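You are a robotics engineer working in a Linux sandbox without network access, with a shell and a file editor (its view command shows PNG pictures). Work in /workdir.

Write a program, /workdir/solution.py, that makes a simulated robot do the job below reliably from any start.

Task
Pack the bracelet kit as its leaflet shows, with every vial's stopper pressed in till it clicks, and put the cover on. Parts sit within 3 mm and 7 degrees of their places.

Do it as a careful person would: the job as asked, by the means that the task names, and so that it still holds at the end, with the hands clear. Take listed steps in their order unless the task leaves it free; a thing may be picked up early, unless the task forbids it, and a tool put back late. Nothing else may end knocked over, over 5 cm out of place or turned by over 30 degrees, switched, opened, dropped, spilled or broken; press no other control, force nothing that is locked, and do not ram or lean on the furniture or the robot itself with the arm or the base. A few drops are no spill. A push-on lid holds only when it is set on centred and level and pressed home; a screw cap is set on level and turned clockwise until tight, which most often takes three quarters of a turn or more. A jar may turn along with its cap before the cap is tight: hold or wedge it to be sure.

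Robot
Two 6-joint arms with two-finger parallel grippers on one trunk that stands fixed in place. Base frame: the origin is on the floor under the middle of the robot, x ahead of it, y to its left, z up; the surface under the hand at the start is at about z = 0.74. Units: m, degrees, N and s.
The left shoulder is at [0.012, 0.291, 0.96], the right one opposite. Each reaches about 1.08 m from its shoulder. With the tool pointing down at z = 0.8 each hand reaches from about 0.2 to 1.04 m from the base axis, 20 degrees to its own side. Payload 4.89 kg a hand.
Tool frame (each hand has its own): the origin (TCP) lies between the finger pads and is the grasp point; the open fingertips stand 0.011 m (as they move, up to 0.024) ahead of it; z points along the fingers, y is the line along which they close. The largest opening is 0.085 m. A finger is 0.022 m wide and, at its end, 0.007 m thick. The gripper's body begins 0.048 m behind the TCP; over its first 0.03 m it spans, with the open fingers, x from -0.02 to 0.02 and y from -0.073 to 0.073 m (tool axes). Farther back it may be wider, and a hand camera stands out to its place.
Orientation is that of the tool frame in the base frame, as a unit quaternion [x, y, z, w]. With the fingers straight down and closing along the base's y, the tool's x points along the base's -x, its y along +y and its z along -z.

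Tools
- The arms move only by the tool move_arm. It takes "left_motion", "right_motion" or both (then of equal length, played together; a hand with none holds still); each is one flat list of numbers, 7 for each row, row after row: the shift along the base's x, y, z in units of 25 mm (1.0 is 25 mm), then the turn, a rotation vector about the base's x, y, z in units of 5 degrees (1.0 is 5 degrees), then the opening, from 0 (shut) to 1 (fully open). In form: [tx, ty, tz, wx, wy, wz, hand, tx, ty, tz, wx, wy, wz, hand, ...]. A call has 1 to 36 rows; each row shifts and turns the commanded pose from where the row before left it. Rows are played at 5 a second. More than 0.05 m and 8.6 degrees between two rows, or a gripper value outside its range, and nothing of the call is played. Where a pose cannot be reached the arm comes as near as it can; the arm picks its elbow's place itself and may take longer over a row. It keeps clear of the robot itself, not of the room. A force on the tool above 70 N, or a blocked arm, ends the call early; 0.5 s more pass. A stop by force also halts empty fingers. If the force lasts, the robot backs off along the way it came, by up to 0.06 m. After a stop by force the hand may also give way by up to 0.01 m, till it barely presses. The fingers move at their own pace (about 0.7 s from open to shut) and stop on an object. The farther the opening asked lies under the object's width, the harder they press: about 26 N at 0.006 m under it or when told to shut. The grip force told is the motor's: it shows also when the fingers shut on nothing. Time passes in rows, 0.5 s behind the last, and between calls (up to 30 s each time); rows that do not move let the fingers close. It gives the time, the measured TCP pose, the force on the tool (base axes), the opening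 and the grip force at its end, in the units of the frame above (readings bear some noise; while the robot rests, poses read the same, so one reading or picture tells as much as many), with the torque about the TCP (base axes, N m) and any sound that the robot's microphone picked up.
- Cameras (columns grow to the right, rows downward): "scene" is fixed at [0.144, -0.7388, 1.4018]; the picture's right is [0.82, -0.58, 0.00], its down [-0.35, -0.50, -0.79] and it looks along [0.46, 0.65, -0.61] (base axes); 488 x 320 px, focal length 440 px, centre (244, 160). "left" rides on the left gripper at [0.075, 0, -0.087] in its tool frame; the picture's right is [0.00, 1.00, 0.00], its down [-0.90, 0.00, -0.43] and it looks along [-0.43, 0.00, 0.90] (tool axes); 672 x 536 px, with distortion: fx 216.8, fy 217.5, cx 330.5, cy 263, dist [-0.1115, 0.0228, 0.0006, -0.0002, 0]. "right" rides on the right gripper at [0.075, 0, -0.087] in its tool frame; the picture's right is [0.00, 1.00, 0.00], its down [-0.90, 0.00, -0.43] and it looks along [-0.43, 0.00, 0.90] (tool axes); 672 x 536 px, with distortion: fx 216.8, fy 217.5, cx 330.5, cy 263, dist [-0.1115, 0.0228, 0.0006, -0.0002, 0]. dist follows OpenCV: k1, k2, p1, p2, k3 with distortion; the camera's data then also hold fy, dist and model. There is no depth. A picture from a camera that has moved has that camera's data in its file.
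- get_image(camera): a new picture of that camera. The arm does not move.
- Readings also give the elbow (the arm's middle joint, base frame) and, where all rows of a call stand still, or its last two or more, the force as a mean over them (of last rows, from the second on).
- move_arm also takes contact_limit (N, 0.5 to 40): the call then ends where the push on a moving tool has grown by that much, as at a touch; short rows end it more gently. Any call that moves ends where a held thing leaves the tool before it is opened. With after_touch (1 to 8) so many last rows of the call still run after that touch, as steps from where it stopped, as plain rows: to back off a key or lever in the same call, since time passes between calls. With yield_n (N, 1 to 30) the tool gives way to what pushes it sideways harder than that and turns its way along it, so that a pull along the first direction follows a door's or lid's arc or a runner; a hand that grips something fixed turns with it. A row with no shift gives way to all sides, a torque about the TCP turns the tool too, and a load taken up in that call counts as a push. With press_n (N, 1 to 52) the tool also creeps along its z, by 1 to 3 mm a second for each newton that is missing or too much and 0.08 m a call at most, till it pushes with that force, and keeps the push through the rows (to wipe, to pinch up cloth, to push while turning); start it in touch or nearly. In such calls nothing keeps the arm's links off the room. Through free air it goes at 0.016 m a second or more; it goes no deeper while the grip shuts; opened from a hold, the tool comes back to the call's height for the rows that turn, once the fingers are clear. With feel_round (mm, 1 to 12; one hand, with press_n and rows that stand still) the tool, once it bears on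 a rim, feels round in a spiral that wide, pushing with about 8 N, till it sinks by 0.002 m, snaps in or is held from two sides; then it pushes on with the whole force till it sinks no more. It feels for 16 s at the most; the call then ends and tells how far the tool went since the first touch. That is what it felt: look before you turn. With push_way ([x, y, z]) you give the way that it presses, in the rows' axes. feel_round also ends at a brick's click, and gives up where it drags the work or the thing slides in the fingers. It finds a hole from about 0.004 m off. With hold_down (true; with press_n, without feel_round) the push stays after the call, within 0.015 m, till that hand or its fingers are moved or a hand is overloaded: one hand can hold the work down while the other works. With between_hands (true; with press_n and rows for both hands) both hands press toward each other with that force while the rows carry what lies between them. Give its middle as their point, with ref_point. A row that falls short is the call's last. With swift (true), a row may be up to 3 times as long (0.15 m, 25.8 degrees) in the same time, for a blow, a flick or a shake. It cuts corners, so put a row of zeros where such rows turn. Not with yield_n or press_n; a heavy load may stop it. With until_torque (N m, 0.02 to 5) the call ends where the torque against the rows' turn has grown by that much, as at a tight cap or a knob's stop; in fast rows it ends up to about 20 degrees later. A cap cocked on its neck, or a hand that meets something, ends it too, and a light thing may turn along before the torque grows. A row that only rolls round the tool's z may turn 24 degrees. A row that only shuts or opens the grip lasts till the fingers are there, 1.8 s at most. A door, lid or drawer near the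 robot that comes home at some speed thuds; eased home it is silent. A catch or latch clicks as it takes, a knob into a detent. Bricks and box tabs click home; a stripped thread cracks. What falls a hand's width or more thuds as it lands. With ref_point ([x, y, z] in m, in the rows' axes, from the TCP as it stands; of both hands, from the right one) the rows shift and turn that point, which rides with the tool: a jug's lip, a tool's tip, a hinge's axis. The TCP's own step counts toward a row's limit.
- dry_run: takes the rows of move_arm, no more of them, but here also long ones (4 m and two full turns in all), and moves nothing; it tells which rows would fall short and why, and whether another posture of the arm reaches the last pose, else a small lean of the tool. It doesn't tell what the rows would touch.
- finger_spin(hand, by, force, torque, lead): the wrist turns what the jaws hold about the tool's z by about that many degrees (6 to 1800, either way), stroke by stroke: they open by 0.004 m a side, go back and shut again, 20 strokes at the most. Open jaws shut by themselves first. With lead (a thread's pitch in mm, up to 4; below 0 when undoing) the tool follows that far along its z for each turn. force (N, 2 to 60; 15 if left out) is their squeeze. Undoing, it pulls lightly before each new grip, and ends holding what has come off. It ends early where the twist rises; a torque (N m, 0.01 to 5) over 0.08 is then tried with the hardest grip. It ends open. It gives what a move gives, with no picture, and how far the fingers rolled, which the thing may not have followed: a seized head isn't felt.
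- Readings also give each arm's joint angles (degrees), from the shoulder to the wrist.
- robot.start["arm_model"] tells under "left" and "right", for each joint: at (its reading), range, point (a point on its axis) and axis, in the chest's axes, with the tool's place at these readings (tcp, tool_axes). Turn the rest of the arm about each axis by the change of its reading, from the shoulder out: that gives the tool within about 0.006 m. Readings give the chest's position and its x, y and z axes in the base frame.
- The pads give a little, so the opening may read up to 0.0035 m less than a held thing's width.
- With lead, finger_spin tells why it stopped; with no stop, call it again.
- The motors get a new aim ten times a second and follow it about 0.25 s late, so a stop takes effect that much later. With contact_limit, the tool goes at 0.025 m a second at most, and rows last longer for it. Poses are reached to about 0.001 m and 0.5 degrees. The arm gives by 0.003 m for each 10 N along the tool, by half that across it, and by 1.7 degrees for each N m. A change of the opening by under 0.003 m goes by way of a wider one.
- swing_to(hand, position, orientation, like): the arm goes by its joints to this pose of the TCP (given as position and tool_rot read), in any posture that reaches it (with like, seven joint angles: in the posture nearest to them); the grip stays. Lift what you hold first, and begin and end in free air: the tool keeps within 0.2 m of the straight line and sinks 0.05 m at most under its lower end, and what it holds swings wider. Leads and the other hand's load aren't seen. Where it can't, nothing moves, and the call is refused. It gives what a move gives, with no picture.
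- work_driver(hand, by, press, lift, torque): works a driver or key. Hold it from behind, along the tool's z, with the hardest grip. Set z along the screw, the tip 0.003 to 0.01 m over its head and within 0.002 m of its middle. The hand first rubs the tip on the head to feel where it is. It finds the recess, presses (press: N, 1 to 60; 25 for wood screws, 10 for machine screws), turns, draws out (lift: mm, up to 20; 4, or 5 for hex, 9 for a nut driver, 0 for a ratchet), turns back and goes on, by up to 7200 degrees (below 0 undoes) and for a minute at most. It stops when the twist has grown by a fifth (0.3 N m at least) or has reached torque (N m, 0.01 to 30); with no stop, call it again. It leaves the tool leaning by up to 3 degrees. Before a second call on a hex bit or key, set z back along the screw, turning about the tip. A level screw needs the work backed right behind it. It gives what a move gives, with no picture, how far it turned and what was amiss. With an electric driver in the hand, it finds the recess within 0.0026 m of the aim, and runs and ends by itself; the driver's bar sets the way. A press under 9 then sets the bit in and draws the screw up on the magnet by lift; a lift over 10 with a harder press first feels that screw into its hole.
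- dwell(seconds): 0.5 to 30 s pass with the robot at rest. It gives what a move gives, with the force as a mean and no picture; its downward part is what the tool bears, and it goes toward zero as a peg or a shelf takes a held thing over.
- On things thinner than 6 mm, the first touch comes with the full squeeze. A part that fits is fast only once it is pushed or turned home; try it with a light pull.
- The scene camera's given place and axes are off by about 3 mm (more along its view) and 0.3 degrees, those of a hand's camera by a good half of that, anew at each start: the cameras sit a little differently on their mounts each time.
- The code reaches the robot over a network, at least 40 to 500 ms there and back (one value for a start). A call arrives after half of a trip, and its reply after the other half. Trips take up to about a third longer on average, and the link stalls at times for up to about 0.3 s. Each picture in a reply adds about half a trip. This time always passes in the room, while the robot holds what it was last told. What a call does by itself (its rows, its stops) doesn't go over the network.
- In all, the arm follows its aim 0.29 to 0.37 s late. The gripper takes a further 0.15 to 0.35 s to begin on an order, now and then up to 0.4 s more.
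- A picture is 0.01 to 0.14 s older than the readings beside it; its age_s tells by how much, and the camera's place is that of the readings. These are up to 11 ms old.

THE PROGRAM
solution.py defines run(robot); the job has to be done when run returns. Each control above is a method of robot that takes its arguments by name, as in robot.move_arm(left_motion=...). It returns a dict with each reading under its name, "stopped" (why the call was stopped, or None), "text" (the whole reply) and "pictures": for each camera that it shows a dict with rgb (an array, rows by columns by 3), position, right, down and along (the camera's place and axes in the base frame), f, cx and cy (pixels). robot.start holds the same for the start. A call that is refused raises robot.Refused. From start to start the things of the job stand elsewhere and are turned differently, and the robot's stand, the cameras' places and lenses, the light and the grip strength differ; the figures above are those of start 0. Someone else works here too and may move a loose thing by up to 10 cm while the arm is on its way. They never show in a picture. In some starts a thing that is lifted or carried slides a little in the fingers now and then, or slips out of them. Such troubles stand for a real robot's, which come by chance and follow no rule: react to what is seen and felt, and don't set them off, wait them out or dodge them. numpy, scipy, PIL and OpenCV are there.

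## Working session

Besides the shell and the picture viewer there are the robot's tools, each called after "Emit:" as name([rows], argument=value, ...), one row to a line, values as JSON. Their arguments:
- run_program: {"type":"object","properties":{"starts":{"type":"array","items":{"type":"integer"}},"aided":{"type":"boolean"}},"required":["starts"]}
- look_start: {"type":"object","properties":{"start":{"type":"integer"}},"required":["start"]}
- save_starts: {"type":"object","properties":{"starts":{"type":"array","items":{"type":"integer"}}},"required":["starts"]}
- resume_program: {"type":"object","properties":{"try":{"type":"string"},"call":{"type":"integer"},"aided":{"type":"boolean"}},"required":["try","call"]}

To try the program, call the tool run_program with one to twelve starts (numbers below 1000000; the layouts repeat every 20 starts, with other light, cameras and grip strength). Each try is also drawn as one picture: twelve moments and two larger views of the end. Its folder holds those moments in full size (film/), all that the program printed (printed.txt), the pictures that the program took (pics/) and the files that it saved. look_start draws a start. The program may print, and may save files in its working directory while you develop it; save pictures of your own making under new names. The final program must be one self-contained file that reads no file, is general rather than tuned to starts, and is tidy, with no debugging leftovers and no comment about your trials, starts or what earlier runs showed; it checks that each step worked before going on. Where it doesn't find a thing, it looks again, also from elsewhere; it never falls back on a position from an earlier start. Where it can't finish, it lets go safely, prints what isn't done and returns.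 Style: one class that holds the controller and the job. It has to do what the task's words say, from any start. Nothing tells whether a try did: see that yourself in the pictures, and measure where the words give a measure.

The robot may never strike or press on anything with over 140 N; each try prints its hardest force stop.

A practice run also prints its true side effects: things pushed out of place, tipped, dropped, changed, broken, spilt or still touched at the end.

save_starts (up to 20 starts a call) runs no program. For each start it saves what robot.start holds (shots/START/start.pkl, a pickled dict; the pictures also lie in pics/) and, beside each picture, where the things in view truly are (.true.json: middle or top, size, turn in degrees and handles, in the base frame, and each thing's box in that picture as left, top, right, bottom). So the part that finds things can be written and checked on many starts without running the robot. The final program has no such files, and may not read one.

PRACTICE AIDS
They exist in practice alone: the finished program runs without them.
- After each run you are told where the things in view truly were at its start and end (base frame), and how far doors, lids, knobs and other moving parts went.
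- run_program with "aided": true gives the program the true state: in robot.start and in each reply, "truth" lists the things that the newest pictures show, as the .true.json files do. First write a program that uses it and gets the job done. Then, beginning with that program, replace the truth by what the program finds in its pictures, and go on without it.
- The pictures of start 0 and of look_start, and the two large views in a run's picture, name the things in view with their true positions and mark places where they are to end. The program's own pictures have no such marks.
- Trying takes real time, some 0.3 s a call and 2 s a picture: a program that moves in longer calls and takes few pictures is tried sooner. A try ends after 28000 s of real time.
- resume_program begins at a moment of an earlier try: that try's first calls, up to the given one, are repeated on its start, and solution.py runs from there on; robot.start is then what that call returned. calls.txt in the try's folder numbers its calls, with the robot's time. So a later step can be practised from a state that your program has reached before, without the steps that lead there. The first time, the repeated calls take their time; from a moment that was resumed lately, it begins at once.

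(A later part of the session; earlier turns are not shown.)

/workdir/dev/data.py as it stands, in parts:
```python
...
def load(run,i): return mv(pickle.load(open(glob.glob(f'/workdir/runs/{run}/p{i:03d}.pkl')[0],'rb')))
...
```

```bash
cd /workdir && wc -l dev/*.py && cat dev/vis.py
```

```text
   43 dev/ba.py
   31 dev/base.py
   12 dev/data.py
   38 dev/e1.py
   14 dev/e2.py
   14 dev/e3.py
   26 dev/e4.py
   35 dev/e5.py
   16 dev/geo.py
   15 dev/mont.py
   11 dev/t1.py
   21 dev/t2.py
   26 dev/t3.py
   11 dev/t4.py
    9 dev/t5.py
  416 dev/vis.py
   66 dev/xb.py
  804 total
from types import SimpleNamespace

import cv2
import numpy as np
from scipy.ndimage import gaussian_filter1d, maximum_filter
from scipy.optimize import least_squares, linear_sum_assignment
from scipy.spatial.transform import Rotation

MM = 0.001
UP = np.array([0.0, 0.0, 1.0])

# The tray, in its own frame: x runs toward the reel holes, y toward the leaflet's back row.
TRAY_HALF = np.array([111, 48]) * MM
BLOCK_HALF = np.array([106, 43]) * MM
TRAY_TOP = 20 * MM
BACK_ROW = ("red", "orange", "yellow", "green")
FRONT_ROW = ("teal", "blue", "purple", "pink")
HOLES = {name: np.array([x, y]) * MM
         for row, y in ((BACK_ROW + ("black",), 21), (FRONT_ROW + ("white",), -21))
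         for name, x in zip(row, (-85, -47, -9, 29, 72))}
RING_RADIUS = {name: (20.8 if name in ("black", "white") else 15.8) * MM for name in HOLES}
RING_COLOUR = dict(red=(200, 60, 50), orange=(240, 135, 55), yellow=(235, 200, 65),
                   green=(70, 130, 60), black=(50, 48, 45), teal=(70, 150, 140),
                   blue=(70, 100, 165), purple=(125, 85, 150), pink=(235, 155, 165),
                   white=(235, 235, 228))
WOOD_COLOUR = (195, 155, 110)
COVER_HALF = np.array([110, 47]) * MM
COVER_TOP = 66 * MM


def turn2(angle):
    c, s = np.cos(angle), np.sin(angle)
    return np.array([[c, -s], [s, c]])


def at_height(xy, z):
    xy = np.asarray(xy, float)
    return np.concatenate([xy, np.full(xy.shape[:-1] + (1,), z)], -1)


def to_base(pose, xy):
    """Points of a flat frame (x, y, angle) in the base frame."""
    return pose[:2] + np.asarray(xy) @ turn2(pose[2]).T


def spokes(n):
    a = np.linspace(0, 2 * np.pi, n, endpoint=False)
    return np.stack([np.cos(a), np.sin(a), 0 * a], -1)


def hand_boxes(opening):
    """Boxes (low and high corner, tool frame) that enclose the gripper at this opening."""
    g = opening / 2
    boxes = [((-0.038, -0.042, -0.075), (0.038, 0.042, -0.062)),
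             ((-0.021, -0.074, -0.075), (0.021, 0.074, -0.044))]
    for side in (-1, 1):
        for x, (y0, y1), (z0, z1) in ((0.012, (g, g + 0.009), (0.0, 0.025)),
                                      (0.015, (g, g + 0.018), (-0.018, 0.004)),
                                      (0.021, (g, g + 0.036), (-0.046, -0.014))):
            y0, y1 = sorted((side * y0, side * y1))
            boxes.append(((-x, y0, z0), (x, y1, z1)))
    return np.array(boxes)


def make_view(picture, hand, tcp, tool, opening):
    """A picture with its lens, its reported place, and a mask of what the gripper leaves free."""
    u, _, vt = np.linalg.svd(np.array([picture["right"], picture["down"], picture["along"]]))
    view = SimpleNamespace(
        hand=hand, tcp=tcp, tool=tool, rgb=np.asarray(picture["rgb"], np.float32),
        reported=(np.array(picture["position"], float), u @ vt),
        focal=np.array([picture["f"], picture.get("fy", picture["f"])], float),
        centre=np.array([picture["cx"], picture["cy"]], float),
        dist=np.array(picture.get("dist", np.zeros(5)), float))
    view.origin, view.axes = view.reported
    blocked = np.zeros(view.rgb.shape[:2], np.uint8)
    grid = np.stack(np.meshgrid(*[np.linspace(0, 1, 4)] * 3), -1).reshape(-1, 3)
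    for low, high in hand_boxes(opening):
        pixels = project(view, tcp + tool.apply(low + grid * (high - low)))
        cv2.fillConvexPoly(blocked, cv2.convexHull(np.int32(np.clip(pixels, -3000, 3000))), 1)
    view.free = 1 - cv2.dilate(blocked, np.ones((7, 7), np.uint8))
    view.free[[0, 1, -2, -1]] = view.free[:, [0, 1, -2, -1]] = 0
    return view


def remounted(view, mount):
    """The view with its camera shifted and turned by mount (in the camera's axes)."""
    origin, axes = view.reported
    return SimpleNamespace(**{**vars(view), "origin": origin + mount[:3] @ axes,
                              "axes": Rotation.from_rotvec(mount[3:]).as_matrix().T @ axes})


def project(view, points):
    c = (points - view.origin) @ view.axes.T
    x, y = (c[..., i] / np.maximum(c[..., 2], 1e-3) for i in (0, 1))
    k1, k2, p1, p2, k3 = view.dist
    r2 = x * x + y * y
    g = 1 + r2 * (k1 + r2 * (k2 + r2 * k3))
    bent = np.stack([x * g + 2 * p1 * x * y + p2 * (r2 + 2 * x * x),
                     y * g + p1 * (r2 + 2 * y * y) + 2 * p2 * x * y], -1)
    return np.clip(view.centre + view.focal * bent, -1e4, 1e4)


def rays(view, pixels):
    (fx, fy), (cx, cy) = view.focal, view.centre
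    flat = cv2.undistortPointsIter(np.asarray(pixels, float).reshape(-1, 1, 2),
                                   np.array([[fx, 0, cx], [0, fy, cy], [0, 0, 1]]),
                                   view.dist, None, None, (3, 30, 1e-8))
    return at_height(flat.reshape(-1, 2), 1.0)


def on_plane(view, directions, z):
    """Where rays (in the camera's axes) meet the level plane at z."""
    d = directions @ view.axes
    return view.origin + d * ((z - view.origin[2]) / d[:, 2])[:, None]


def sample(view, points):
    """Colours at a 2-D array of points, and whether each is in plain view."""
    uv = project(view, points).astype(np.float32)
    return (cv2.remap(view.rgb, uv, None, cv2.INTER_LINEAR, borderMode=cv2.BORDER_REPLICATE),
            cv2.remap(view.free, uv, None, cv2.INTER_NEAREST) > 0)


def level_grid(middle, half, step):
    x, y = (np.arange(-round(h / step), round(h / step) + 1) * step for h in half)
    return np.asarray(middle)[:2] + np.stack(np.meshgrid(x, y, indexing="ij"), -1)


def tone(rgb):
    """Log colour, in which a shadow only adds a constant."""
    return np.log(np.asarray(rgb, np.float32) + 12)


def hue(rgb):
    """Two colour coordinates that do not change with brightness."""
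    return tone(rgb) @ np.array([[0.707, 0.408], [-0.707, 0.408], [0, -0.816]], np.float32)


def find_edges(view, points, normals, reach, feature):
    """Along each normal, the steepest fall of the feature: its ray, offset and strength."""
    step = 0.15 * MM
    s = np.arange(-round(reach / step) - 6, round(reach / step) + 7) * step
    line = points[:, None] + normals[:, None] * s[:, None]
    rgb, seen = sample(view, line)
    fall = -gaussian_filter1d(feature(rgb), 2.5, axis=1, order=1)[:, 6:-6] * MM / step
    best = fall.argmax(1)
    rows = np.arange(len(points))
    good = seen[:, 3:-3].all(1) & (best > 0) & (best < fall.shape[1] - 1)
    strength = np.where(good, fall[rows, best], 0)
    return rays(view, project(view, line[rows, best + 6])), s[best + 6], strength


def tray_pattern(angle, step):
    """The tray's top as seen from above, and its outline."""
    xy = level_grid((0, 0), (0.114, 0.114), step / 2) @ turn2(angle)
    rgb = np.full(xy.shape[:2] + (3,), WOOD_COLOUR, np.float32)
    for name, hole in HOLES.items():
        r = np.linalg.norm(xy - hole, axis=-1)
        rgb[r < RING_RADIUS[name]] = RING_COLOUR[name]
        rgb[r < RING_RADIUS[name] - 3.5 * MM] = np.multiply(WOOD_COLOUR, 0.55)
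    inside = (np.abs(xy) < BLOCK_HALF - 2 * MM).all(-1)
    return cv2.GaussianBlur(rgb, (0, 0), 2)[::2, ::2], inside[::2, ::2]


def spot_tray(view, table, middle, half):
    """The best match of the tray's pattern in a region: its pose and its score (up to 1)."""
    def features(rgb):
        return np.dstack([hue(rgb), 0.35 * tone(rgb).mean(-1)])

    step = 2.5 * MM
    grid = level_grid(middle, np.add(half, 0.114), step)
    rgb, seen = sample(view, at_height(grid, table + TRAY_TOP))
    image = features(rgb)
    image = (image - cv2.GaussianBlur(image, (0, 0), 4)) * seen[..., None]
    power = (image ** 2).sum(-1)
    best = (None, 0.0)
    for angle in np.radians(np.arange(-180, 180, 3)):
        rgb, inside = tray_pattern(angle, step)
        pattern = features(rgb)
        pattern = (pattern - cv2.GaussianBlur(pattern, (0, 0), 4)) * inside[..., None]
        match = cv2.matchTemplate(image, pattern / np.linalg.norm(pattern), cv2.TM_CCORR)
        energy = cv2.matchTemplate(power, np.float32(inside), cv2.TM_CCORR)
        score = match / np.sqrt(np.maximum(energy, 0) + 2)
        i, j = np.unravel_index(score.argmax(), score.shape)
        if score[i, j] > best[1]:
            best = (np.array([*grid[i + len(inside) // 2, j + len(inside) // 2], angle]), score[i, j])
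    return best


def ring_edges(view, pose, table, reach, hidden=None):
    """Rays to the outer edges of the coloured rings, with each ray's hole and ring radius."""
    out = spokes(40)
    found = []
    for name, hole in HOLES.items():
        contrast = tone(RING_COLOUR[name]) - tone(WOOD_COLOUR)
        if name not in ("black", "white"):
            contrast -= 0.6 * contrast.mean()
        weights = contrast / (contrast @ contrast)
        points = at_height(to_base(pose, hole), table + TRAY_TOP) + out * RING_RADIUS[name]
        directions, _, strength = find_edges(view, points, out, reach, lambda c: tone(c) @ weights)
        good = strength > 0.1
        if hidden is not None:
            good &= ~hidden(points)
        found.append(np.c_[directions, np.tile([*hole, RING_RADIUS[name]], (len(out), 1))][good])
    return np.concatenate(found)


def ring_misfit(view, pose, table, edges):
    points = on_plane(view, edges[:, :3], table + TRAY_TOP)[:, :2]
    return (np.linalg.norm(points - to_base(pose, edges[:, 3:5]), axis=1) - edges[:, 5]) / MM


def robust_fit(misfit, start, scale=0.25):
    """Least squares that disregards stray edges; misfits are in millimetres."""
    return least_squares(misfit, start, loss="cauchy", f_scale=scale, x_scale=MM, max_nfev=40)


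def fit_tray(view, pose, table, hidden=None, reaches=(4, 2, 1)):
    """The tray's pose refined from a guess, and how many ring edges agree with it."""
    for reach in reaches:
        edges = ring_edges(view, pose, table, reach * MM, hidden)
        if len(edges) < 20:
            return pose, 0
        fit = robust_fit(lambda p: ring_misfit(view, p, table, edges), pose, reach / 4)
        pose = fit.x
    return pose, int((np.abs(fit.fun) < 0.4).sum())


# The round parts: radius, height, and the radius of what marks their top.
KINDS = {"vial": SimpleNamespace(radius=11 * MM, height=46 * MM, mark=11 * MM),
         "stopper": SimpleNamespace(radius=11 * MM, height=17 * MM, mark=11 * MM),
         "white": SimpleNamespace(radius=16 * MM, height=30 * MM, mark=16 * MM),
         "black": SimpleNamespace(radius=16 * MM, height=30 * MM, mark=16 * MM),
         "tin": SimpleNamespace(radius=15 * MM, height=17 * MM, mark=12 * MM)}


def top_feature(kind, rgb):
    """A picture in which the top of a pale part, or the tin's red, stands out as brighter."""
    if kind == "tin":
        return tone(rgb[..., 0]) - tone(rgb[..., 1])
    return tone(rgb.min(-1))


def top_scores(kind, rgb, step):
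    """How much each place of a picture rectified at a part's height looks like its top."""
    radius = KINDS[kind].mark
    offsets = level_grid((0, 0), (radius + 4 * MM,) * 2, step)
    r = np.linalg.norm(offsets, axis=-1) + 1e-9
    nx, ny = offsets[..., 0] / r, offsets[..., 1] / r

    def mean_over(image, area, weight=1.0):
        return cv2.filter2D(image, -1, np.float32(area / area.sum() * weight))

    def band(at):
        return np.exp(-0.5 * ((r - at) / (0.8 * MM)) ** 2)

    # The black reel's glossy top may look darker or paler than what is round it.
    image = tone(rgb) if kind == "black" else top_feature(kind, rgb)[..., None]
    image = cv2.GaussianBlur(image, (0, 0), 0.7).reshape(image.shape)
    gx, gy = (g * np.float32(MM / step) for g in np.gradient(image, axis=(0, 1)))
    size = np.sqrt((gx * gx + gy * gy).mean(-1)) + 0.04
    rough = 0.8 * np.maximum(mean_over(1 - 0.04 / size, r < radius - 3.5 * MM) - 0.2, 0)
    if kind == "black":
        power = (size - 0.04) ** 2 + 0.02 ** 2
        return (mean_over((gx * gx - gy * gy).mean(-1) / power, band(radius), nx * nx - ny * ny)
                + mean_over((2 * gx * gy).mean(-1) / power, band(radius), 2 * nx * ny) - rough)

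    def falling(at):
        return -(mean_over(gx[..., 0] / size, band(at), nx) + mean_over(gy[..., 0] / size, band(at), ny))

    if kind == "vial":
        return 1.3 * np.minimum(falling(radius + 0.5 * MM), 0.1 - falling(radius - 2.8 * MM))
    return falling(radius) - rough


def find_parts(views, table, middle, half, kinds=tuple(KINDS), step=1.25 * MM):
    """Places where the top of a part shows at its height in the views that see it, best first."""
    grid = level_grid(middle, half, step)
    found = []
    for kind in kinds:
        z = table + KINDS[kind].height
        disc = np.linalg.norm(level_grid((0, 0), (KINDS[kind].mark + MM,) * 2, step), axis=-1)
        disc = np.uint8(disc <= KINDS[kind].mark + MM)
        total, weight = np.zeros((2,) + grid.shape[:2])
        darkest = np.ones(grid.shape[:2])
        for view in views:
            rgb, seen = sample(view, at_height(grid, z))
            whole = cv2.erode(np.uint8(seen), disc) > 0
            slant = np.linalg.norm(grid - view.origin[:2], axis=-1) / (view.origin[2] - z)
            w = whole / (1 + slant ** 2) ** 2
            total += w * top_scores(kind, rgb, step)
            weight += w
            darkest = np.minimum(darkest, np.where(whole, cv2.blur(rgb.max(-1), (7, 7)) / 255, 1))
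        score = total / (weight + 0.1)
        if kind == "black" and len(views) > 1:
            score -= 2 * np.maximum(darkest - 0.45, 0)
        peaks = (score == maximum_filter(score, int(0.02 / step))) & (score > 0.25)
        found += [SimpleNamespace(kind=kind, xy=grid[i, j], score=score[i, j])
                  for i, j in np.argwhere(peaks)]
    kept = []
    for part in sorted(found, key=lambda p: -p.score):
        if all(np.linalg.norm(part.xy - other.xy) > 0.018 for other in kept):
            kept.append(part)
    return kept


def vial_hue(views, xy, foot):
    """The colour of the beads, from the side of the vial that each view sees, against grey."""
    hues = []
    for view in views:
        toward = view.origin[:2] - xy
        slant = np.linalg.norm(toward) / (view.origin[2] - foot - 0.02)
        if not 0.3 < slant < 1.6:
            continue
        a = np.arctan2(toward[1], toward[0]) + np.radians(np.linspace(-45, 45, 7))
        side = xy + 10.5 * MM * np.stack([np.cos(a), np.sin(a)], -1)
        rgb, seen = sample(view, np.stack([at_height(side, foot + h * MM) for h in range(10, 28, 2)]))
        if seen.mean() > 0.8:
            hues.append(np.median(hue(rgb[seen]), 0) - view.cast)
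    return np.median(hues, 0) if hues else None


def fit_top(view, kind, xy, z, reaches=(2.5, 1.2)):
    """The middle of a part's top, refined from a guess, and the share of its outline seen."""
    out = spokes(48)
    radius = KINDS[kind].mark
    share, xy = 0.0, np.asarray(xy, float)
    for reach in reaches:
        middle = at_height(xy, z)
        if kind == "black":
            def feature(rgb):
                change = np.linalg.norm(np.gradient(gaussian_filter1d(rgb, 2, axis=1), axis=1), axis=-1)
                return -np.cumsum(change, axis=1) / 200
        elif kind == "tin":
            def feature(rgb):
                return (rgb[..., 0] - rgb[..., 1]) / 100
        else:
            def feature(rgb):
                return rgb.min(-1) / 200
        directions, _, strength = find_edges(view, middle + out * radius, out, reach * MM, feature)
        good = strength > 0.015
        if good.sum() < 8:
            return xy, 0.0, radius
        points = on_plane(view, directions[good], z)[:, :2]
        fit = robust_fit(lambda p: np.r_[np.linalg.norm(points - p[:2], axis=1) - p[2],
                                         p[2] - radius] / MM, np.r_[xy, radius], reach / 6)
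        xy, share = fit.x[:2], (np.abs(fit.fun[:-1]) < 0.35).sum() / len(out)
    return xy, share, fit.x[2]


def fit_mount(views, pose, table):
    """The camera's mounting error and the tray's pose that make several views agree."""
    mount = np.zeros(6)
    poses = [fit_tray(view, pose, table, reaches=(5, 2.5))[0] for view in views]
    for reach in (1.5, 1):
        edges = [ring_edges(remounted(v, mount), p, table, reach * MM) for v, p in zip(views, poses)]

        def misfit(x):
            return np.concatenate([ring_misfit(remounted(v, x[3:]), x[:3], table, e)
                                   for v, e in zip(views, edges)] + [x[3:6] / 0.003, x[6:] / 0.005])

        fit = robust_fit(misfit, robust_fit(misfit, np.r_[pose, mount], 1.0).x, 0.4)
        pose, mount, poses = fit.x[:3], fit.x[3:], [fit.x[:3]] * len(views)
    return pose, mount, np.median(np.abs(fit.fun))


def tealness(rgb):
    """About 1 on the cover, in light or shade, and about 0 elsewhere."""
    red, green, blue = np.moveaxis(rgb, -1, 0)
    return (np.minimum(green, 1.15 * blue) - red) / (green + red + 20) / 0.35


def spot_cover(view, table, middle, half):
    """The best match of the cover's top in a region: its pose and its score (up to 1)."""
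    step = 3 * MM
    grid = level_grid(middle, np.add(half, 0.135), step)
    rgb, seen = sample(view, at_height(grid, table + COVER_TOP))
    image = np.float32((np.clip(tealness(rgb) * 2.5 - 0.5, 0, 1) * 2 - 1) * seen)
    best = (None, 0.0)
    for angle in np.radians(np.arange(0, 180, 4)):
        xy = level_grid((0, 0), (0.135, 0.135), step) @ turn2(angle)
        inside = (np.abs(xy) < COVER_HALF).all(-1)
        around = (np.abs(xy) < COVER_HALF + 0.015).all(-1) & ~inside
        pattern = np.float32(0.7 * inside / inside.sum() - 0.3 * around / around.sum())
        score = cv2.matchTemplate(image, pattern, cv2.TM_CCORR)
        i, j = np.unravel_index(score.argmax(), score.shape)
        if score[i, j] > best[1]:
            best = (np.array([*grid[i + len(xy) // 2, j + len(xy) // 2], angle]), score[i, j])
    return best


def fit_cover(view, pose, foot, reaches=(16, 8, 3, 1.5)):
    """The cover's pose refined on its outline, and the share of each side that agrees."""
    shares = np.zeros(4)
    for reach in reaches:
        camera = (view.origin[:2] - pose[:2]) @ turn2(pose[2])
        sides = []
        for axis, sign in ((0, 1), (0, -1), (1, 1), (1, -1)):
            xy = np.zeros((40, 2))
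            xy[:, axis] = sign * COVER_HALF[axis]
            xy[:, 1 - axis] = np.linspace(-0.95, 0.95, 40) * COVER_HALF[1 - axis]
            z = foot + (0 if sign * camera[axis] > COVER_HALF[axis] else COVER_TOP)
            out = np.tile(at_height(sign * turn2(pose[2])[:, axis], 0), (40, 1))
            directions, _, strength = find_edges(view, at_height(to_base(pose, xy), z), out, reach * MM,
                                                 lambda c: np.minimum(tealness(c), 0.9))
            sides.append((axis, sign, on_plane(view, directions, z)[strength > 0.06, :2]))

        def misfits(p):
            return [(sign * ((points - p[:2]) @ turn2(p[2]))[:, axis] - COVER_HALF[axis]) / MM
                    for axis, sign, points in sides]

        if sum(len(side[2]) for side in sides) < 20:
            return pose, np.zeros(4)
        pose = robust_fit(lambda p: np.concatenate(misfits(p) + [(p - pose) * 10]), pose, reach / 4).x
        shares = np.array([(np.abs(m) < 0.9).sum() / 40 for m in misfits(pose)])
    return pose, shares
```

```bash
cd /workdir && cat dev/xb.py && cat dev/e5.py && cat dev/data.py dev/mont.py
```

```text
import pickle
np.set_printoptions(precision=2,suppress=True,linewidth=170)
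DOWN=Rotation.from_quat([0,1,0,0])
def ori(yaw=0,tilt=0): return Rotation.from_euler('z',yaw,degrees=True)*Rotation.from_euler('y',-tilt,degrees=True)*DOWN
class X:
    def __init__(s,robot):
        s.r=robot; s.last=robot.start; s.n=0; H=('left','right')
        s.op={h:s.last[h+'_gripper_width'] if s.last[h+'_gripper_force']<5 else 0 for h in H}; s.aim={h:s.pos(h) for h in H}; s.ar={h:s.rot(h) for h in H}; s.mount={h:np.zeros(6) for h in H}
    def pos(s,h): return np.array(s.last[h+'_position'])
    def rot(s,h): return Rotation.from_quat(s.last[h+'_tool_rot'])
    def show(s,h,tag=''):
        r=s.last
        extra=[l[:150] for l in r['text'].split('\n') if not l.startswith(('left','right','chest','t:'))]
        print(tag,'t',r['t'],(s.pos(h)*1000),'F',r[h+'_force'],'M',r[h+'_moment'],'w',r[h+'_gripper_width'],r[h+'_gripper_force'],extra)
    def go(s,h,p=None,rot=None,op=None,step=0.035,still=0,d=None,**kw):
        a=s.aim[h]; p=a+d if d is not None else a if p is None else np.array(p,float); rot=s.ar[h] if rot is None else rot
        if op is not None: s.op[h]=op
        w=(rot*s.ar[h].inv()).as_rotvec(degrees=True)
        n=int(max(1,np.ceil(np.linalg.norm(p-a)/step),np.ceil(np.linalg.norm(w)/8)))
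        path=np.round(np.linspace(0,1,n+1)[:,None]*(p-a),4); o=min(1,s.op[h]/0.085)
        rows=[list(x/0.025)+list(w/n/5)+[o] for x in np.diff(path,axis=0)]+[[0]*6+[o]]*still
        for i in range(0,len(rows),36):
            s.last=s.r.move_arm(**{h+'_motion':[float(x) for r in rows[i:i+36] for x in r]},**kw)
            if s.last['stopped']: break
        s.aim[h]=a+path[-1]; s.ar[h]=rot
        if 'press_n' in kw: s.aim[h]=s.pos(h)
        elif s.last['stopped'] and np.linalg.norm(p-a)>0:
            u=(p-a)/np.linalg.norm(p-a); s.aim[h]=a+u*(u@(s.pos(h)-a))
    def settle(s,h,xy):
        for i in range(6):
            e=xy-s.pos(h)[:2]
            if np.linalg.norm(e)<0.0003: break
            s.go(h,d=np.r_[e*0.7,0],still=1)
        print('   settle',i,e*1000)
    def pic(s,c,tag=''):
        p=dict(s.r.get_image(camera=c)['pictures'][c]); p['tag']=tag; p['cam']=c; p['mount']=s.mount[c]
        p['state']={k:v for k,v in s.last.items() if k not in('pictures','text')}
        pickle.dump(p,open(f'p{s.n:03d}.pkl','wb')); s.n+=1
        return remounted(make_view(p,c,s.pos(c),s.rot(c),s.last[c+'_gripper_width']),s.mount[c])
    def calib(s,h,T):
        V=[]
        for yaw,lat in ((80,0.0),(0,0.05),(0,-0.05),(-80,0.0)):
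            off=0.05 if yaw==0 else 0.03
            s.go(h,np.r_[T[:2]+turn2(np.radians(yaw))@[off,lat],0.875],ori(yaw),step=0.045,still=2); V.append(s.pic(h,'cal'))
        T,s.mount[h],e=fit_mount(V,T,0.74); print('cal',T*[1000,1000,57.3],s.mount[h]*1000,e); return T
    def pick(s,h,kind,xy,depth,yaw=0):
        K=KINDS[kind]; top=0.74+K.height
        s.go(h,np.r_[s.aim[h][:2],0.9]); s.go(h,np.r_[xy,0.9],ori(yaw),op=2*K.radius+0.014); s.go(h,np.r_[xy,top+0.06],still=2)
        v=s.pic(h,'hover '+kind); F=find_parts([v],0.74,xy,(0.12,0.12),kinds=(kind,)); F=[f for f in F if f.score>0.42]; F.sort(key=lambda f:np.linalg.norm(f.xy-xy))
        q,sh,r=fit_top(v,kind,F[0].xy,top); print(kind,'hover',F[0].score,q*1000,sh,r*1000)
        s.go(h,np.r_[q,top+0.06]); s.go(h,np.r_[q,top+0.027]); s.go(h,np.r_[q,top+0.024-depth],step=0.005,contact_limit=4); s.settle(h,q); s.show(h,'pre')
        v=s.pic(h,'pre'); q2,sh,r=fit_top(v,kind,q,top); print('   pre',q2*1000,sh,r*1000)
        s.go(h,op=0); s.show(h,'grip'); dz=top-s.pos(h)[2]
        for tag in ('grip','lift'):
            v=s.pic(h,tag); q2,sh,r=fit_top(v,kind,s.pos(h)[:2],s.pos(h)[2]+dz); print('   ',tag,(q2-s.pos(h)[:2])*1000,sh,r*1000)
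            if tag=='grip': s.go(h,np.r_[q,0.9],still=1); s.show(h,'lift')
        return dz
    def held(s,h,kind,dz):
        v=s.pic(h,'held'); q,sh,r=fit_top(v,kind,s.pos(h)[:2],s.pos(h)[2]+dz); print('    held',(q-s.pos(h)[:2])*1000,sh,r*1000); return v,q-s.pos(h)[:2]
    def side(s,h):
        s.go(h,(0.45,-0.02,0.95),ori(0))
        s.go('left',(0.45,0.25,0.98),ori(-90,0)); s.go('left',(0.45,0.16,0.98),ori(-90,90)); s.go('left',(0.45,0.07,0.975),still=1); s.pic('left','side')
        s.go(h,rot=ori(90),still=1); s.pic('left','side')
        s.go('left',(0.45,0.2,0.98));s.go('left',(0.45,0.3,1.0),ori(-90,0)); s.go('left',(0.45,0.5,1.05),ori(0)); s.go(h,rot=ori(0))
def run(robot):
    b=X(robot); h='right'
    b.go('left',(0.45,0.5,1.05))
    b.go(h,(0.55,-0.1,0.98))
    T=b.calib(h,np.array([0.523,-0.07,np.radians(-89)]))
    def probe(aimxy,z0,depth,offs,lim=3):
        for o in offs:
            b.go(h,np.r_[aimxy+np.array(o)*MM,z0+0.003],still=2); e=(b.pos(h)[:2]-aimxy)*1000
            b.go(h,d=(0,0,-depth-0.003),step=0.003,contact_limit=lim); print('probe',o,e,(b.pos(h)[:2]-aimxy)*1000,'sank %.1f'%((z0-b.pos(h)[2])*1000),b.last[h+'_force'])
            b.go(h,np.r_[b.aim[h][:2],z0+0.003])
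    def place(kind,name,dz,yaw,offs):
        nonlocal T
        H=KINDS[kind].height; hole=to_base(T,HOLES[name])
        b.go(h,np.r_[hole,0.9],ori(yaw)); b.go(h,np.r_[hole,0.76+H-dz+0.045],still=2)
        v,off=b.held(h,kind,dz); T,n=fit_tray(v,T,0.74); print(T*[1000,1000,57.3],n); hole=to_base(T,HOLES[name])
        z0=0.76+H-dz
        probe(hole,z0,0.003,offs)
        b.go(h,np.r_[hole+[0.0015,0.001],z0+0.001]); b.go(h,still=10,press_n=8,feel_round=3); b.show(h,'feel %s %.1f'%((b.pos(h)[:2]-hole)*1000,(z0-b.pos(h)[2])*1000)); print(b.last['text'].split('\n')[0],b.rot(h).as_quat()*1000)
        b.go(h,op=2*KINDS[kind].radius+0.005,still=3); b.go(h,d=(0,0,0.06),still=1); v=b.pic(h,'placed'); T,n=fit_tray(v,T,0.74); print(T*[1000,1000,57.3],n)
    O=[(0,0),(0.7,0),(1.2,0),(1.8,0),(-0.7,0),(-1.2,0),(-1.8,0),(0,1),(0,-1)]
    dz=b.pick(h,'vial',np.array([0.438,-0.075]),0.016); place('vial','purple',dz,0,O)
    dz=b.pick(h,'black',np.array([0.7,-0.25]),0.011); b.side(h); place('black','black',dz,0,O)
    b.go(h,(0.6,-0.08,0.95),op=0.085); b.go(h,(0.74,-0.081,0.95),still=2); v=b.pic(h,'cover'); C,sc=spot_cover(v,0.74,(0.69,-0.08),(0.15,0.15)); C,sh=fit_cover(v,C,0.74); print(C,sh)
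    yaw=(np.degrees(C[2])+180)%180-90
    b.go(h,np.r_[C[:2],0.89],ori(yaw),op=0.04,still=2); v=b.pic(h,'cover'); C,sh=fit_cover(v,C,0.74); print(C*1000,sh)
    b.go(h,np.r_[C[:2],0.806+0.024+0.003],step=0.005,contact_limit=4,still=2); b.pic(h,'pre'); b.go(h,op=0); b.show(h,'grip'); dz=0.74-b.pos(h)[2]
    v=b.pic(h,'grip'); C,sh=fit_cover(v,C,0.74); print(C*1000,sh)
    b.go(h,d=(0,0,0.085),still=5); b.show(h,'lift'); v=b.pic(h,'lift'); C,sh=fit_cover(v,C,b.pos(h)[2]+dz); print(C*1000,sh)
    b.go(h,np.r_[T[:2]+[0.09,0],b.aim[h][2]],ori(np.degrees(T[2])+90),still=2); v=b.pic(h,'near'); T,n=fit_tray(v,T,0.74); print(T*[1000,1000,57.3],n)
    b.go(h,np.r_[T[:2],b.aim[h][2]]); z0=0.76-dz; b.go(h,np.r_[T[:2],z0+0.005],still=2); v=b.pic(h,'over'); C,sh=fit_cover(v,np.r_[b.pos(h)[:2],T[2]],b.pos(h)[2]+dz); print((C-np.r_[b.pos(h)[:2],T[2]])*1000,sh)
    probe(T[:2],z0,0.004,[(0,0),(1,0),(2,0),(3,0),(-1,0),(-2,0),(-3,0),(0,1),(0,2),(0,-1),(0,-2)])
    b.go(h,np.r_[T[:2],z0+0.003],still=1); b.go(h,d=(0,0,-0.025),step=0.003,contact_limit=5); b.show(h,'foot %.4f'%(b.pos(h)[2]+dz))
    b.go(h,still=8,press_n=15); b.show(h,'foot %.4f'%(b.pos(h)[2]+dz))
    b.go(h,op=0.04,still=3); b.go(h,d=(0,0,0.08),still=1); b.pic(h,'end')
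    b.go(h,(0.62,-0.07,0.9),ori(-90)); b.go(h,(0.56,-0.07,0.87),ori(-175),still=1); b.pic(h,'back')
import sys; sys.path.insert(0,'/workdir/dev')
from vis import *
import pickle,glob,time,json
np.set_printoptions(precision=3,suppress=True,linewidth=170)
def mv(p):
    h=p['cam']; s=p['state']
    v=make_view(p,h,np.array(s[h+'_position']),Rotation.from_quat(s[h+'_tool_rot']),s[h+'_gripper_width']); v.truth=p.get('truth'); return v
def load(run,i): return mv(pickle.load(open(glob.glob(f'/workdir/runs/{run}/p{i:03d}.pkl')[0],'rb')))
def startviews(s):
    d=pickle.load(open(f'/workdir/shots/{s}/start.pkl','rb'))
    return [mv({**d['pictures'][h],'cam':h,'state':d}) for h in('left','right')]
def truth(s): return json.load(open(f'/workdir/shots/{s}/pics/000_scene.true.json'))['things']
import sys,pickle,glob,numpy as np,cv2
run=sys.argv[1]; idx=[int(a) for a in sys.argv[2].split(',')]; cols=int(sys.argv[3]) if len(sys.argv)>3 else 3
sc=float(sys.argv[4]) if len(sys.argv)>4 else 1
crop=[int(a) for a in sys.argv[5].split(',')] if len(sys.argv)>5 else None
ims=[]
for i in idx:
    p=pickle.load(open(glob.glob(f'/workdir/runs/{run}*/**/p{i:03d}.pkl',recursive=True)[0],'rb'))
    im=p['rgb'][:,:,::-1].copy()
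    if crop: im=im[crop[1]:crop[3],crop[0]:crop[2]]
    im=cv2.resize(im,None,fx=sc,fy=sc,interpolation=cv2.INTER_CUBIC)
    cv2.putText(im,f"{i} {p.get('tag','')}",(5,18),0,0.6,(0,255,255),2); ims.append(im)
H=max(i.shape[0] for i in ims);W=max(i.shape[1] for i in ims)
rows=-(-len(ims)//cols); out=np.zeros((rows*H,cols*W,3),np.uint8)
for k,im in enumerate(ims): out[k//cols*H:k//cols*H+im.shape[0],k%cols*W:k%cols*W+im.shape[1]]=im
cv2.imwrite('/workdir/v/m.png',out)
```

```bash
cd /workdir && ls runs/008_start0 runs/008_start0/film && python3 - <<'E'
import pickle,glob
for f in sorted(glob.glob('runs/008_start0/p*.pkl')):
    p=pickle.load(open(f,'rb')); print(f[-8:],p['tag'],p['state'][p['cam']+'_position'])
E
tail -40 runs/008_start0/printed.txt; cat shots/0/pics/000_scene.true.json | head -c 3500
```

```text
runs/008_start0:
calls.txt
film
film.png
p000.pkl
p001.pkl
p002.pkl
p003.pkl
p004.pkl
p005.pkl
p006.pkl
p007.pkl
p008.pkl
p009.pkl
p010.pkl
p011.pkl
p012.pkl
p013.pkl
p014.pkl
p015.pkl
p016.pkl
p017.pkl
p018.pkl
p019.pkl
p020.pkl
p021.pkl
p022.pkl
p023.pkl
p024.pkl
p025.pkl
p026.pkl
pics
printed.txt
solution.py

runs/008_start0/film:
00_0s.png
01_20s.png
02_37s.png
03_54s.png
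04_72s.png
05_91s.png
06_102s.png
07_121s.png
08_144s.png
09_188s.png
10_222s.png
11_255s.png
p000.pkl cal [0.5281, -0.0413, 0.8756]
p001.pkl cal [0.5728, -0.0216, 0.8748]
p002.pkl cal [0.574, -0.1218, 0.8735]
p003.pkl cal [0.5291, -0.1003, 0.8747]
p004.pkl hover vial [0.4372, -0.0749, 0.8464]
p005.pkl pre [0.4369, -0.074, 0.7941]
p006.pkl grip [0.4362, -0.0747, 0.7943]
p007.pkl lift [0.4358, -0.0749, 0.8988]
p008.pkl held [0.5003, -0.0623, 0.8597]
p009.pkl placed [0.4981, -0.0592, 0.8586]
p010.pkl hover black [0.7003, -0.2511, 0.8327]
p011.pkl pre [0.6974, -0.2491, 0.7828]
p012.pkl grip [0.6974, -0.2492, 0.7827]
p013.pkl lift [0.6969, -0.2489, 0.9004]
p014.pkl side [0.4478, 0.0688, 0.9726]
p015.pkl side [0.4477, 0.069, 0.9726]
p016.pkl held [0.5445, -0.1424, 0.8484]
p017.pkl placed [0.5432, -0.143, 0.8264]
p018.pkl cover [0.7385, -0.0812, 0.947]
p019.pkl cover [0.6869, -0.082, 0.8875]
p020.pkl pre [0.6973, -0.0811, 0.83]
p021.pkl grip [0.6973, -0.0811, 0.8302]
p022.pkl lift [0.6962, -0.0821, 0.9149]
p023.pkl near [0.6121, -0.0697, 0.9149]
p024.pkl over [0.5208, -0.0699, 0.8534]
p025.pkl end [0.5232, -0.0701, 0.9166]
p026.pkl back [0.5753, -0.0717, 0.8717]
   pre [ 699.71 -249.18] 0.1875 16.210539540330128
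grip t 97.6 [ 697.4 -249.2  782.7] F [-0.7, -0.4, 0.0] M [-0.02, -0.02, -0.01] w 0.0002 21.2 []
    grip [0. 0.] 0.0 16.0
lift t 99.4 [ 696.9 -248.9  900.4] F [0.0, 0.1, -0.2] M [-0.02, 0.01, 0.02] w 0.0002 21.0 []
    lift [0. 0.] 0.0 16.0
    held [0. 0.] 0.0 16.0
[521.5  -68.61 -88.69] 271
probe (0, 0) [-0.24 -0.49] [-0.34 -0.49] sank 3.0 [-0.7, 1.5, 0.1]
probe (0.7, 0) [ 1.06 -0.29] [ 0.06 -0.09] sank 2.9 [-0.4, 0.0, -0.1]
probe (1.2, 0) [ 0.96 -0.19] [ 1.16 -0.19] sank 2.4 [0.4, -0.6, 0.3]
probe (1.8, 0) [2.56 0.01] [1.46 0.51] sank 2.9 [0.1, -0.1, -0.1]
probe (-0.7, 0) [-0.54 -0.49] [-0.94  0.51] sank 2.8 [0.2, 0.2, 0.1]
probe (-1.2, 0) [-1.24  0.51] [-1.74  0.61] sank 2.8 [0.8, 0.1, 0.3]
probe (-1.8, 0) [-2.54 -0.19] [-2.24 -0.29] sank 3.2 [-0.3, -0.5, -0.8]
probe (0, 1) [-0.44  0.81] [-0.54  0.81] sank 3.6 [-0.5, -1.0, -0.5]
probe (0, -1) [-0.04 -0.99] [ 0.06 -0.69] sank 3.1 [0.0, 0.2, 0.5]
feel [ 1.86 -2.89] 34.1 t 178.9 [ 546.  -143.   768.6] F [3.7, 0.9, 7.5] M [-0.03, -0.02, 0.04] w 0.0002 16.4 ['the right tool went since the first touch: [0.0, -0.0033, 0.0]']
t: 178.9 [ 10.   999.94   2.     3.  ]
[524.6  -69.99 -91.03] 271
[ 0.69 -0.08  1.61] [1.  0.  1.  0.7]
[ 699.04  -81.94 1609.22] [0.85 0.   0.72 0.  ]
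grip t 193.6 [697.3 -81.1 830.2] F [-0.1, -0.2, 2.1] M [-0.22, -0.01, -0.14] w 0.0216 25.7 []
[ 699.1   -82.6  1609.95] [0.88 0.   0.78 0.  ]
lift t 195.9 [696.2 -82.1 914.9] F [0.5, -0.3, -0.5] M [0.04, 0.03, -0.01] w 0.0216 26.1 []
[ 697.99  -79.37 1612.69] [0.05 0.8  0.78 0.  ]
[523.93 -70.49 -91.13] 261
[ 1.82 -1.74  3.53] [0.03 0.9  0.   0.78]
probe (0, 0) [-3.03  0.79] [-2.23 -0.01] sank 0.6 [-0.3, -0.2, -1.2]
probe (1, 0) [-1.03  0.29] [-0.93  0.39] sank 1.1 [0.1, 0.6, -0.1]
probe (2, 0) [-0.43 -0.11] [0.07 0.39] sank 1.6 [0.3, 1.1, -0.9]
probe (3, 0) [1.57 0.59] [ 1.37 -0.61] sank 2.3 [-0.2, -0.2, -0.7]
probe (-1, 0) [-1.83 -0.11] [-3.43 -0.31] sank 2.7 [-0.5, 0.7, -0.1]
probe (-2, 0) [-4.63 -0.41] [-4.13  0.39] sank 3.1 [-0.2, 0.0, -1.0]
probe (-3, 0) [-4.43  0.49] [-4.73  0.49] sank 3.6 [-0.2, -0.1, -0.4]
probe (0, 1) [-1.63  1.79] [-1.93  0.99] sank 3.0 [-0.6, 0.0, 1.0]
probe (0, 2) [-1.53  1.89] [-1.53  1.79] sank -0.8 [-0.2, -0.1, -0.7]
probe (0, -1) [-1.03 -1.31] [-0.83 -1.21] sank -1.8 [0.0, 0.1, -0.7]
probe (0, -2) [-1.83 -2.11] [-2.03 -2.01] sank -0.5 [0.4, 0.2, -0.2]
foot 0.7569 t 242.4 [521.5 -70.8 847.1] F [-0.5, -0.2, 0.1] M [-0.01, 0.02, 0.02] w 0.0216 25.9 ["stopped in row 4 (right hand): the force on the tool changed by as much as was asked; the commanded pose now lies on the row's line, as far along as t"]
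foot 0.7523 t 245.0 [521.2 -70.5 842.5] F [-5.6, -1.8, 12.3] M [-0.01, -0.21, -0.01] w 0.0216 25.8 []
{"time_s": 0.0, "things": [{"name": "kit tray", "centre": [0.523, -0.07, 0.75], "size": [0.222, 0.096, 0.02], "yaw": -89.0, "tilt": 0, "foot_top_z": [0.74, 0.76], "box": [170, 150, 258, 222]}, {"name": "red bead vial", "centre": [0.369, -0.052, 0.763], "size": [0.022, 0.022, 0.046], "yaw": -140.0, "tilt": 0, "foot_top_z": [0.74, 0.786], "box": [139, 188, 152, 211]}, {"name": "orange bead vial", "centre": [0.552, 0.197, 0.763], "size": [0.022, 0.022, 0.046], "yaw": -167.0, "tilt": 0, "foot_top_z": [0.74, 0.786], "box": [163, 112, 173, 131]}, {"name": "yellow bead vial", "centre": [0.376, -0.179, 0.763], "size": [0.022, 0.022, 0.046], "yaw": -153.0, "tilt": 0, "foot_top_z": [0.74, 0.786], "box": [170, 222, 184, 246]}, {"name": "green bead vial", "centre": [0.604, 0.082, 0.763], "size": [0.022, 0.022, 0.046], "yaw": 67.0, "tilt": 0, "foot_top_z": [0.74, 0.786], "box": [202, 125, 212, 144]}, {"name": "teal bead vial", "centre": [0.596, 0.148, 0.763], "size": [0.022, 0.022, 0.046], "yaw": -73.0, "tilt": 0, "foot_top_z": [0.74, 0.786], "box": [187, 115, 196, 134]}, {"name": "blue bead vial", "centre": [0.584, -0.315, 0.763], "size": [0.022, 0.022, 0.046], "yaw": -36.0, "tilt": 0, "foot_top_z": [0.74, 0.786], "box": [297, 219, 310, 243]}, {"name": "purple bead vial", "centre": [0.438, -0.075, 0.763], "size": [0.022, 0.022, 0.046], "yaw": -121.0, "tilt": 0, "foot_top_z": [0.74, 0.786], "box": [173, 182, 185, 204]}, {"name": "pink bead vial", "centre": [0.506, -0.275, 0.763], "size": [0.022, 0.022, 0.046], "yaw": 16.0, "tilt": 0, "foot_top_z": [0.74, 0.786], "box": [254, 224, 266, 248]}, {"name": "black elastic reel", "centre": [0.7, -0.25, 0.755], "size": [0.032, 0.032, 0.03], "yaw":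 8.0, "tilt": 0, "foot_top_z": [0.74, 0.77], "box": [315, 184, 332, 203]}, {"name": "white elastic reel", "centre": [0.404, 0.212, 0.755], "size": [0.032, 0.032, 0.03], "yaw": 29.0, "tilt": 0, "foot_top_z": [0.74, 0.77], "box": [107, 131, 122, 148]}, {"name": "clasp tin", "centre": [0.668, 0.198, 0.748], "size": [0.03, 0.03, 0.017], "yaw": 27.0, "tilt": 0, "foot_top_z": [0.74, 0.757], "box": [200, 108, 211, 118]}, {"name": "kit cover", "centre": [0.691, -0.081, 0.783], "size": [0.22, 0.094, 0.086], "yaw": -88.0, "tilt": 0, "foot_top_z": [0.74, 0.826], "box": [230, 115, 321, 193]}, {"name": "vial stopper", "centre": [0.532, 0.139, 0.748], "size": [0.022, 0.022, 0.017], "yaw": -62.0, "tilt": 0, "foot_top_z": [0.74, 0.757], "box": [168, 133, 177, 143]}, {"name": "vial stopper", "centre": [0.433, 0.019, 0.748], "size": [0.022, 0.022, 0.017], "yaw": -146.0, "tilt": 0, "foot_top_z": [0.74, 0.757], "box": [153, 171, 163, 181]}, {"name": "vial stopper", "centre": [0.37, 0.099, 0.748], "size": [0.022, 0.022, 0.017], "yaw": 121.0, "tilt": 0, "foot_top_z": [0.74, 0.757], "box": [114, 163, 124, 173]}]}
```

```bash
cd /workdir && python3 dev/mont.py 008 18,19,21,23,24,26 3 0.9
```

```text
(no output)
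```

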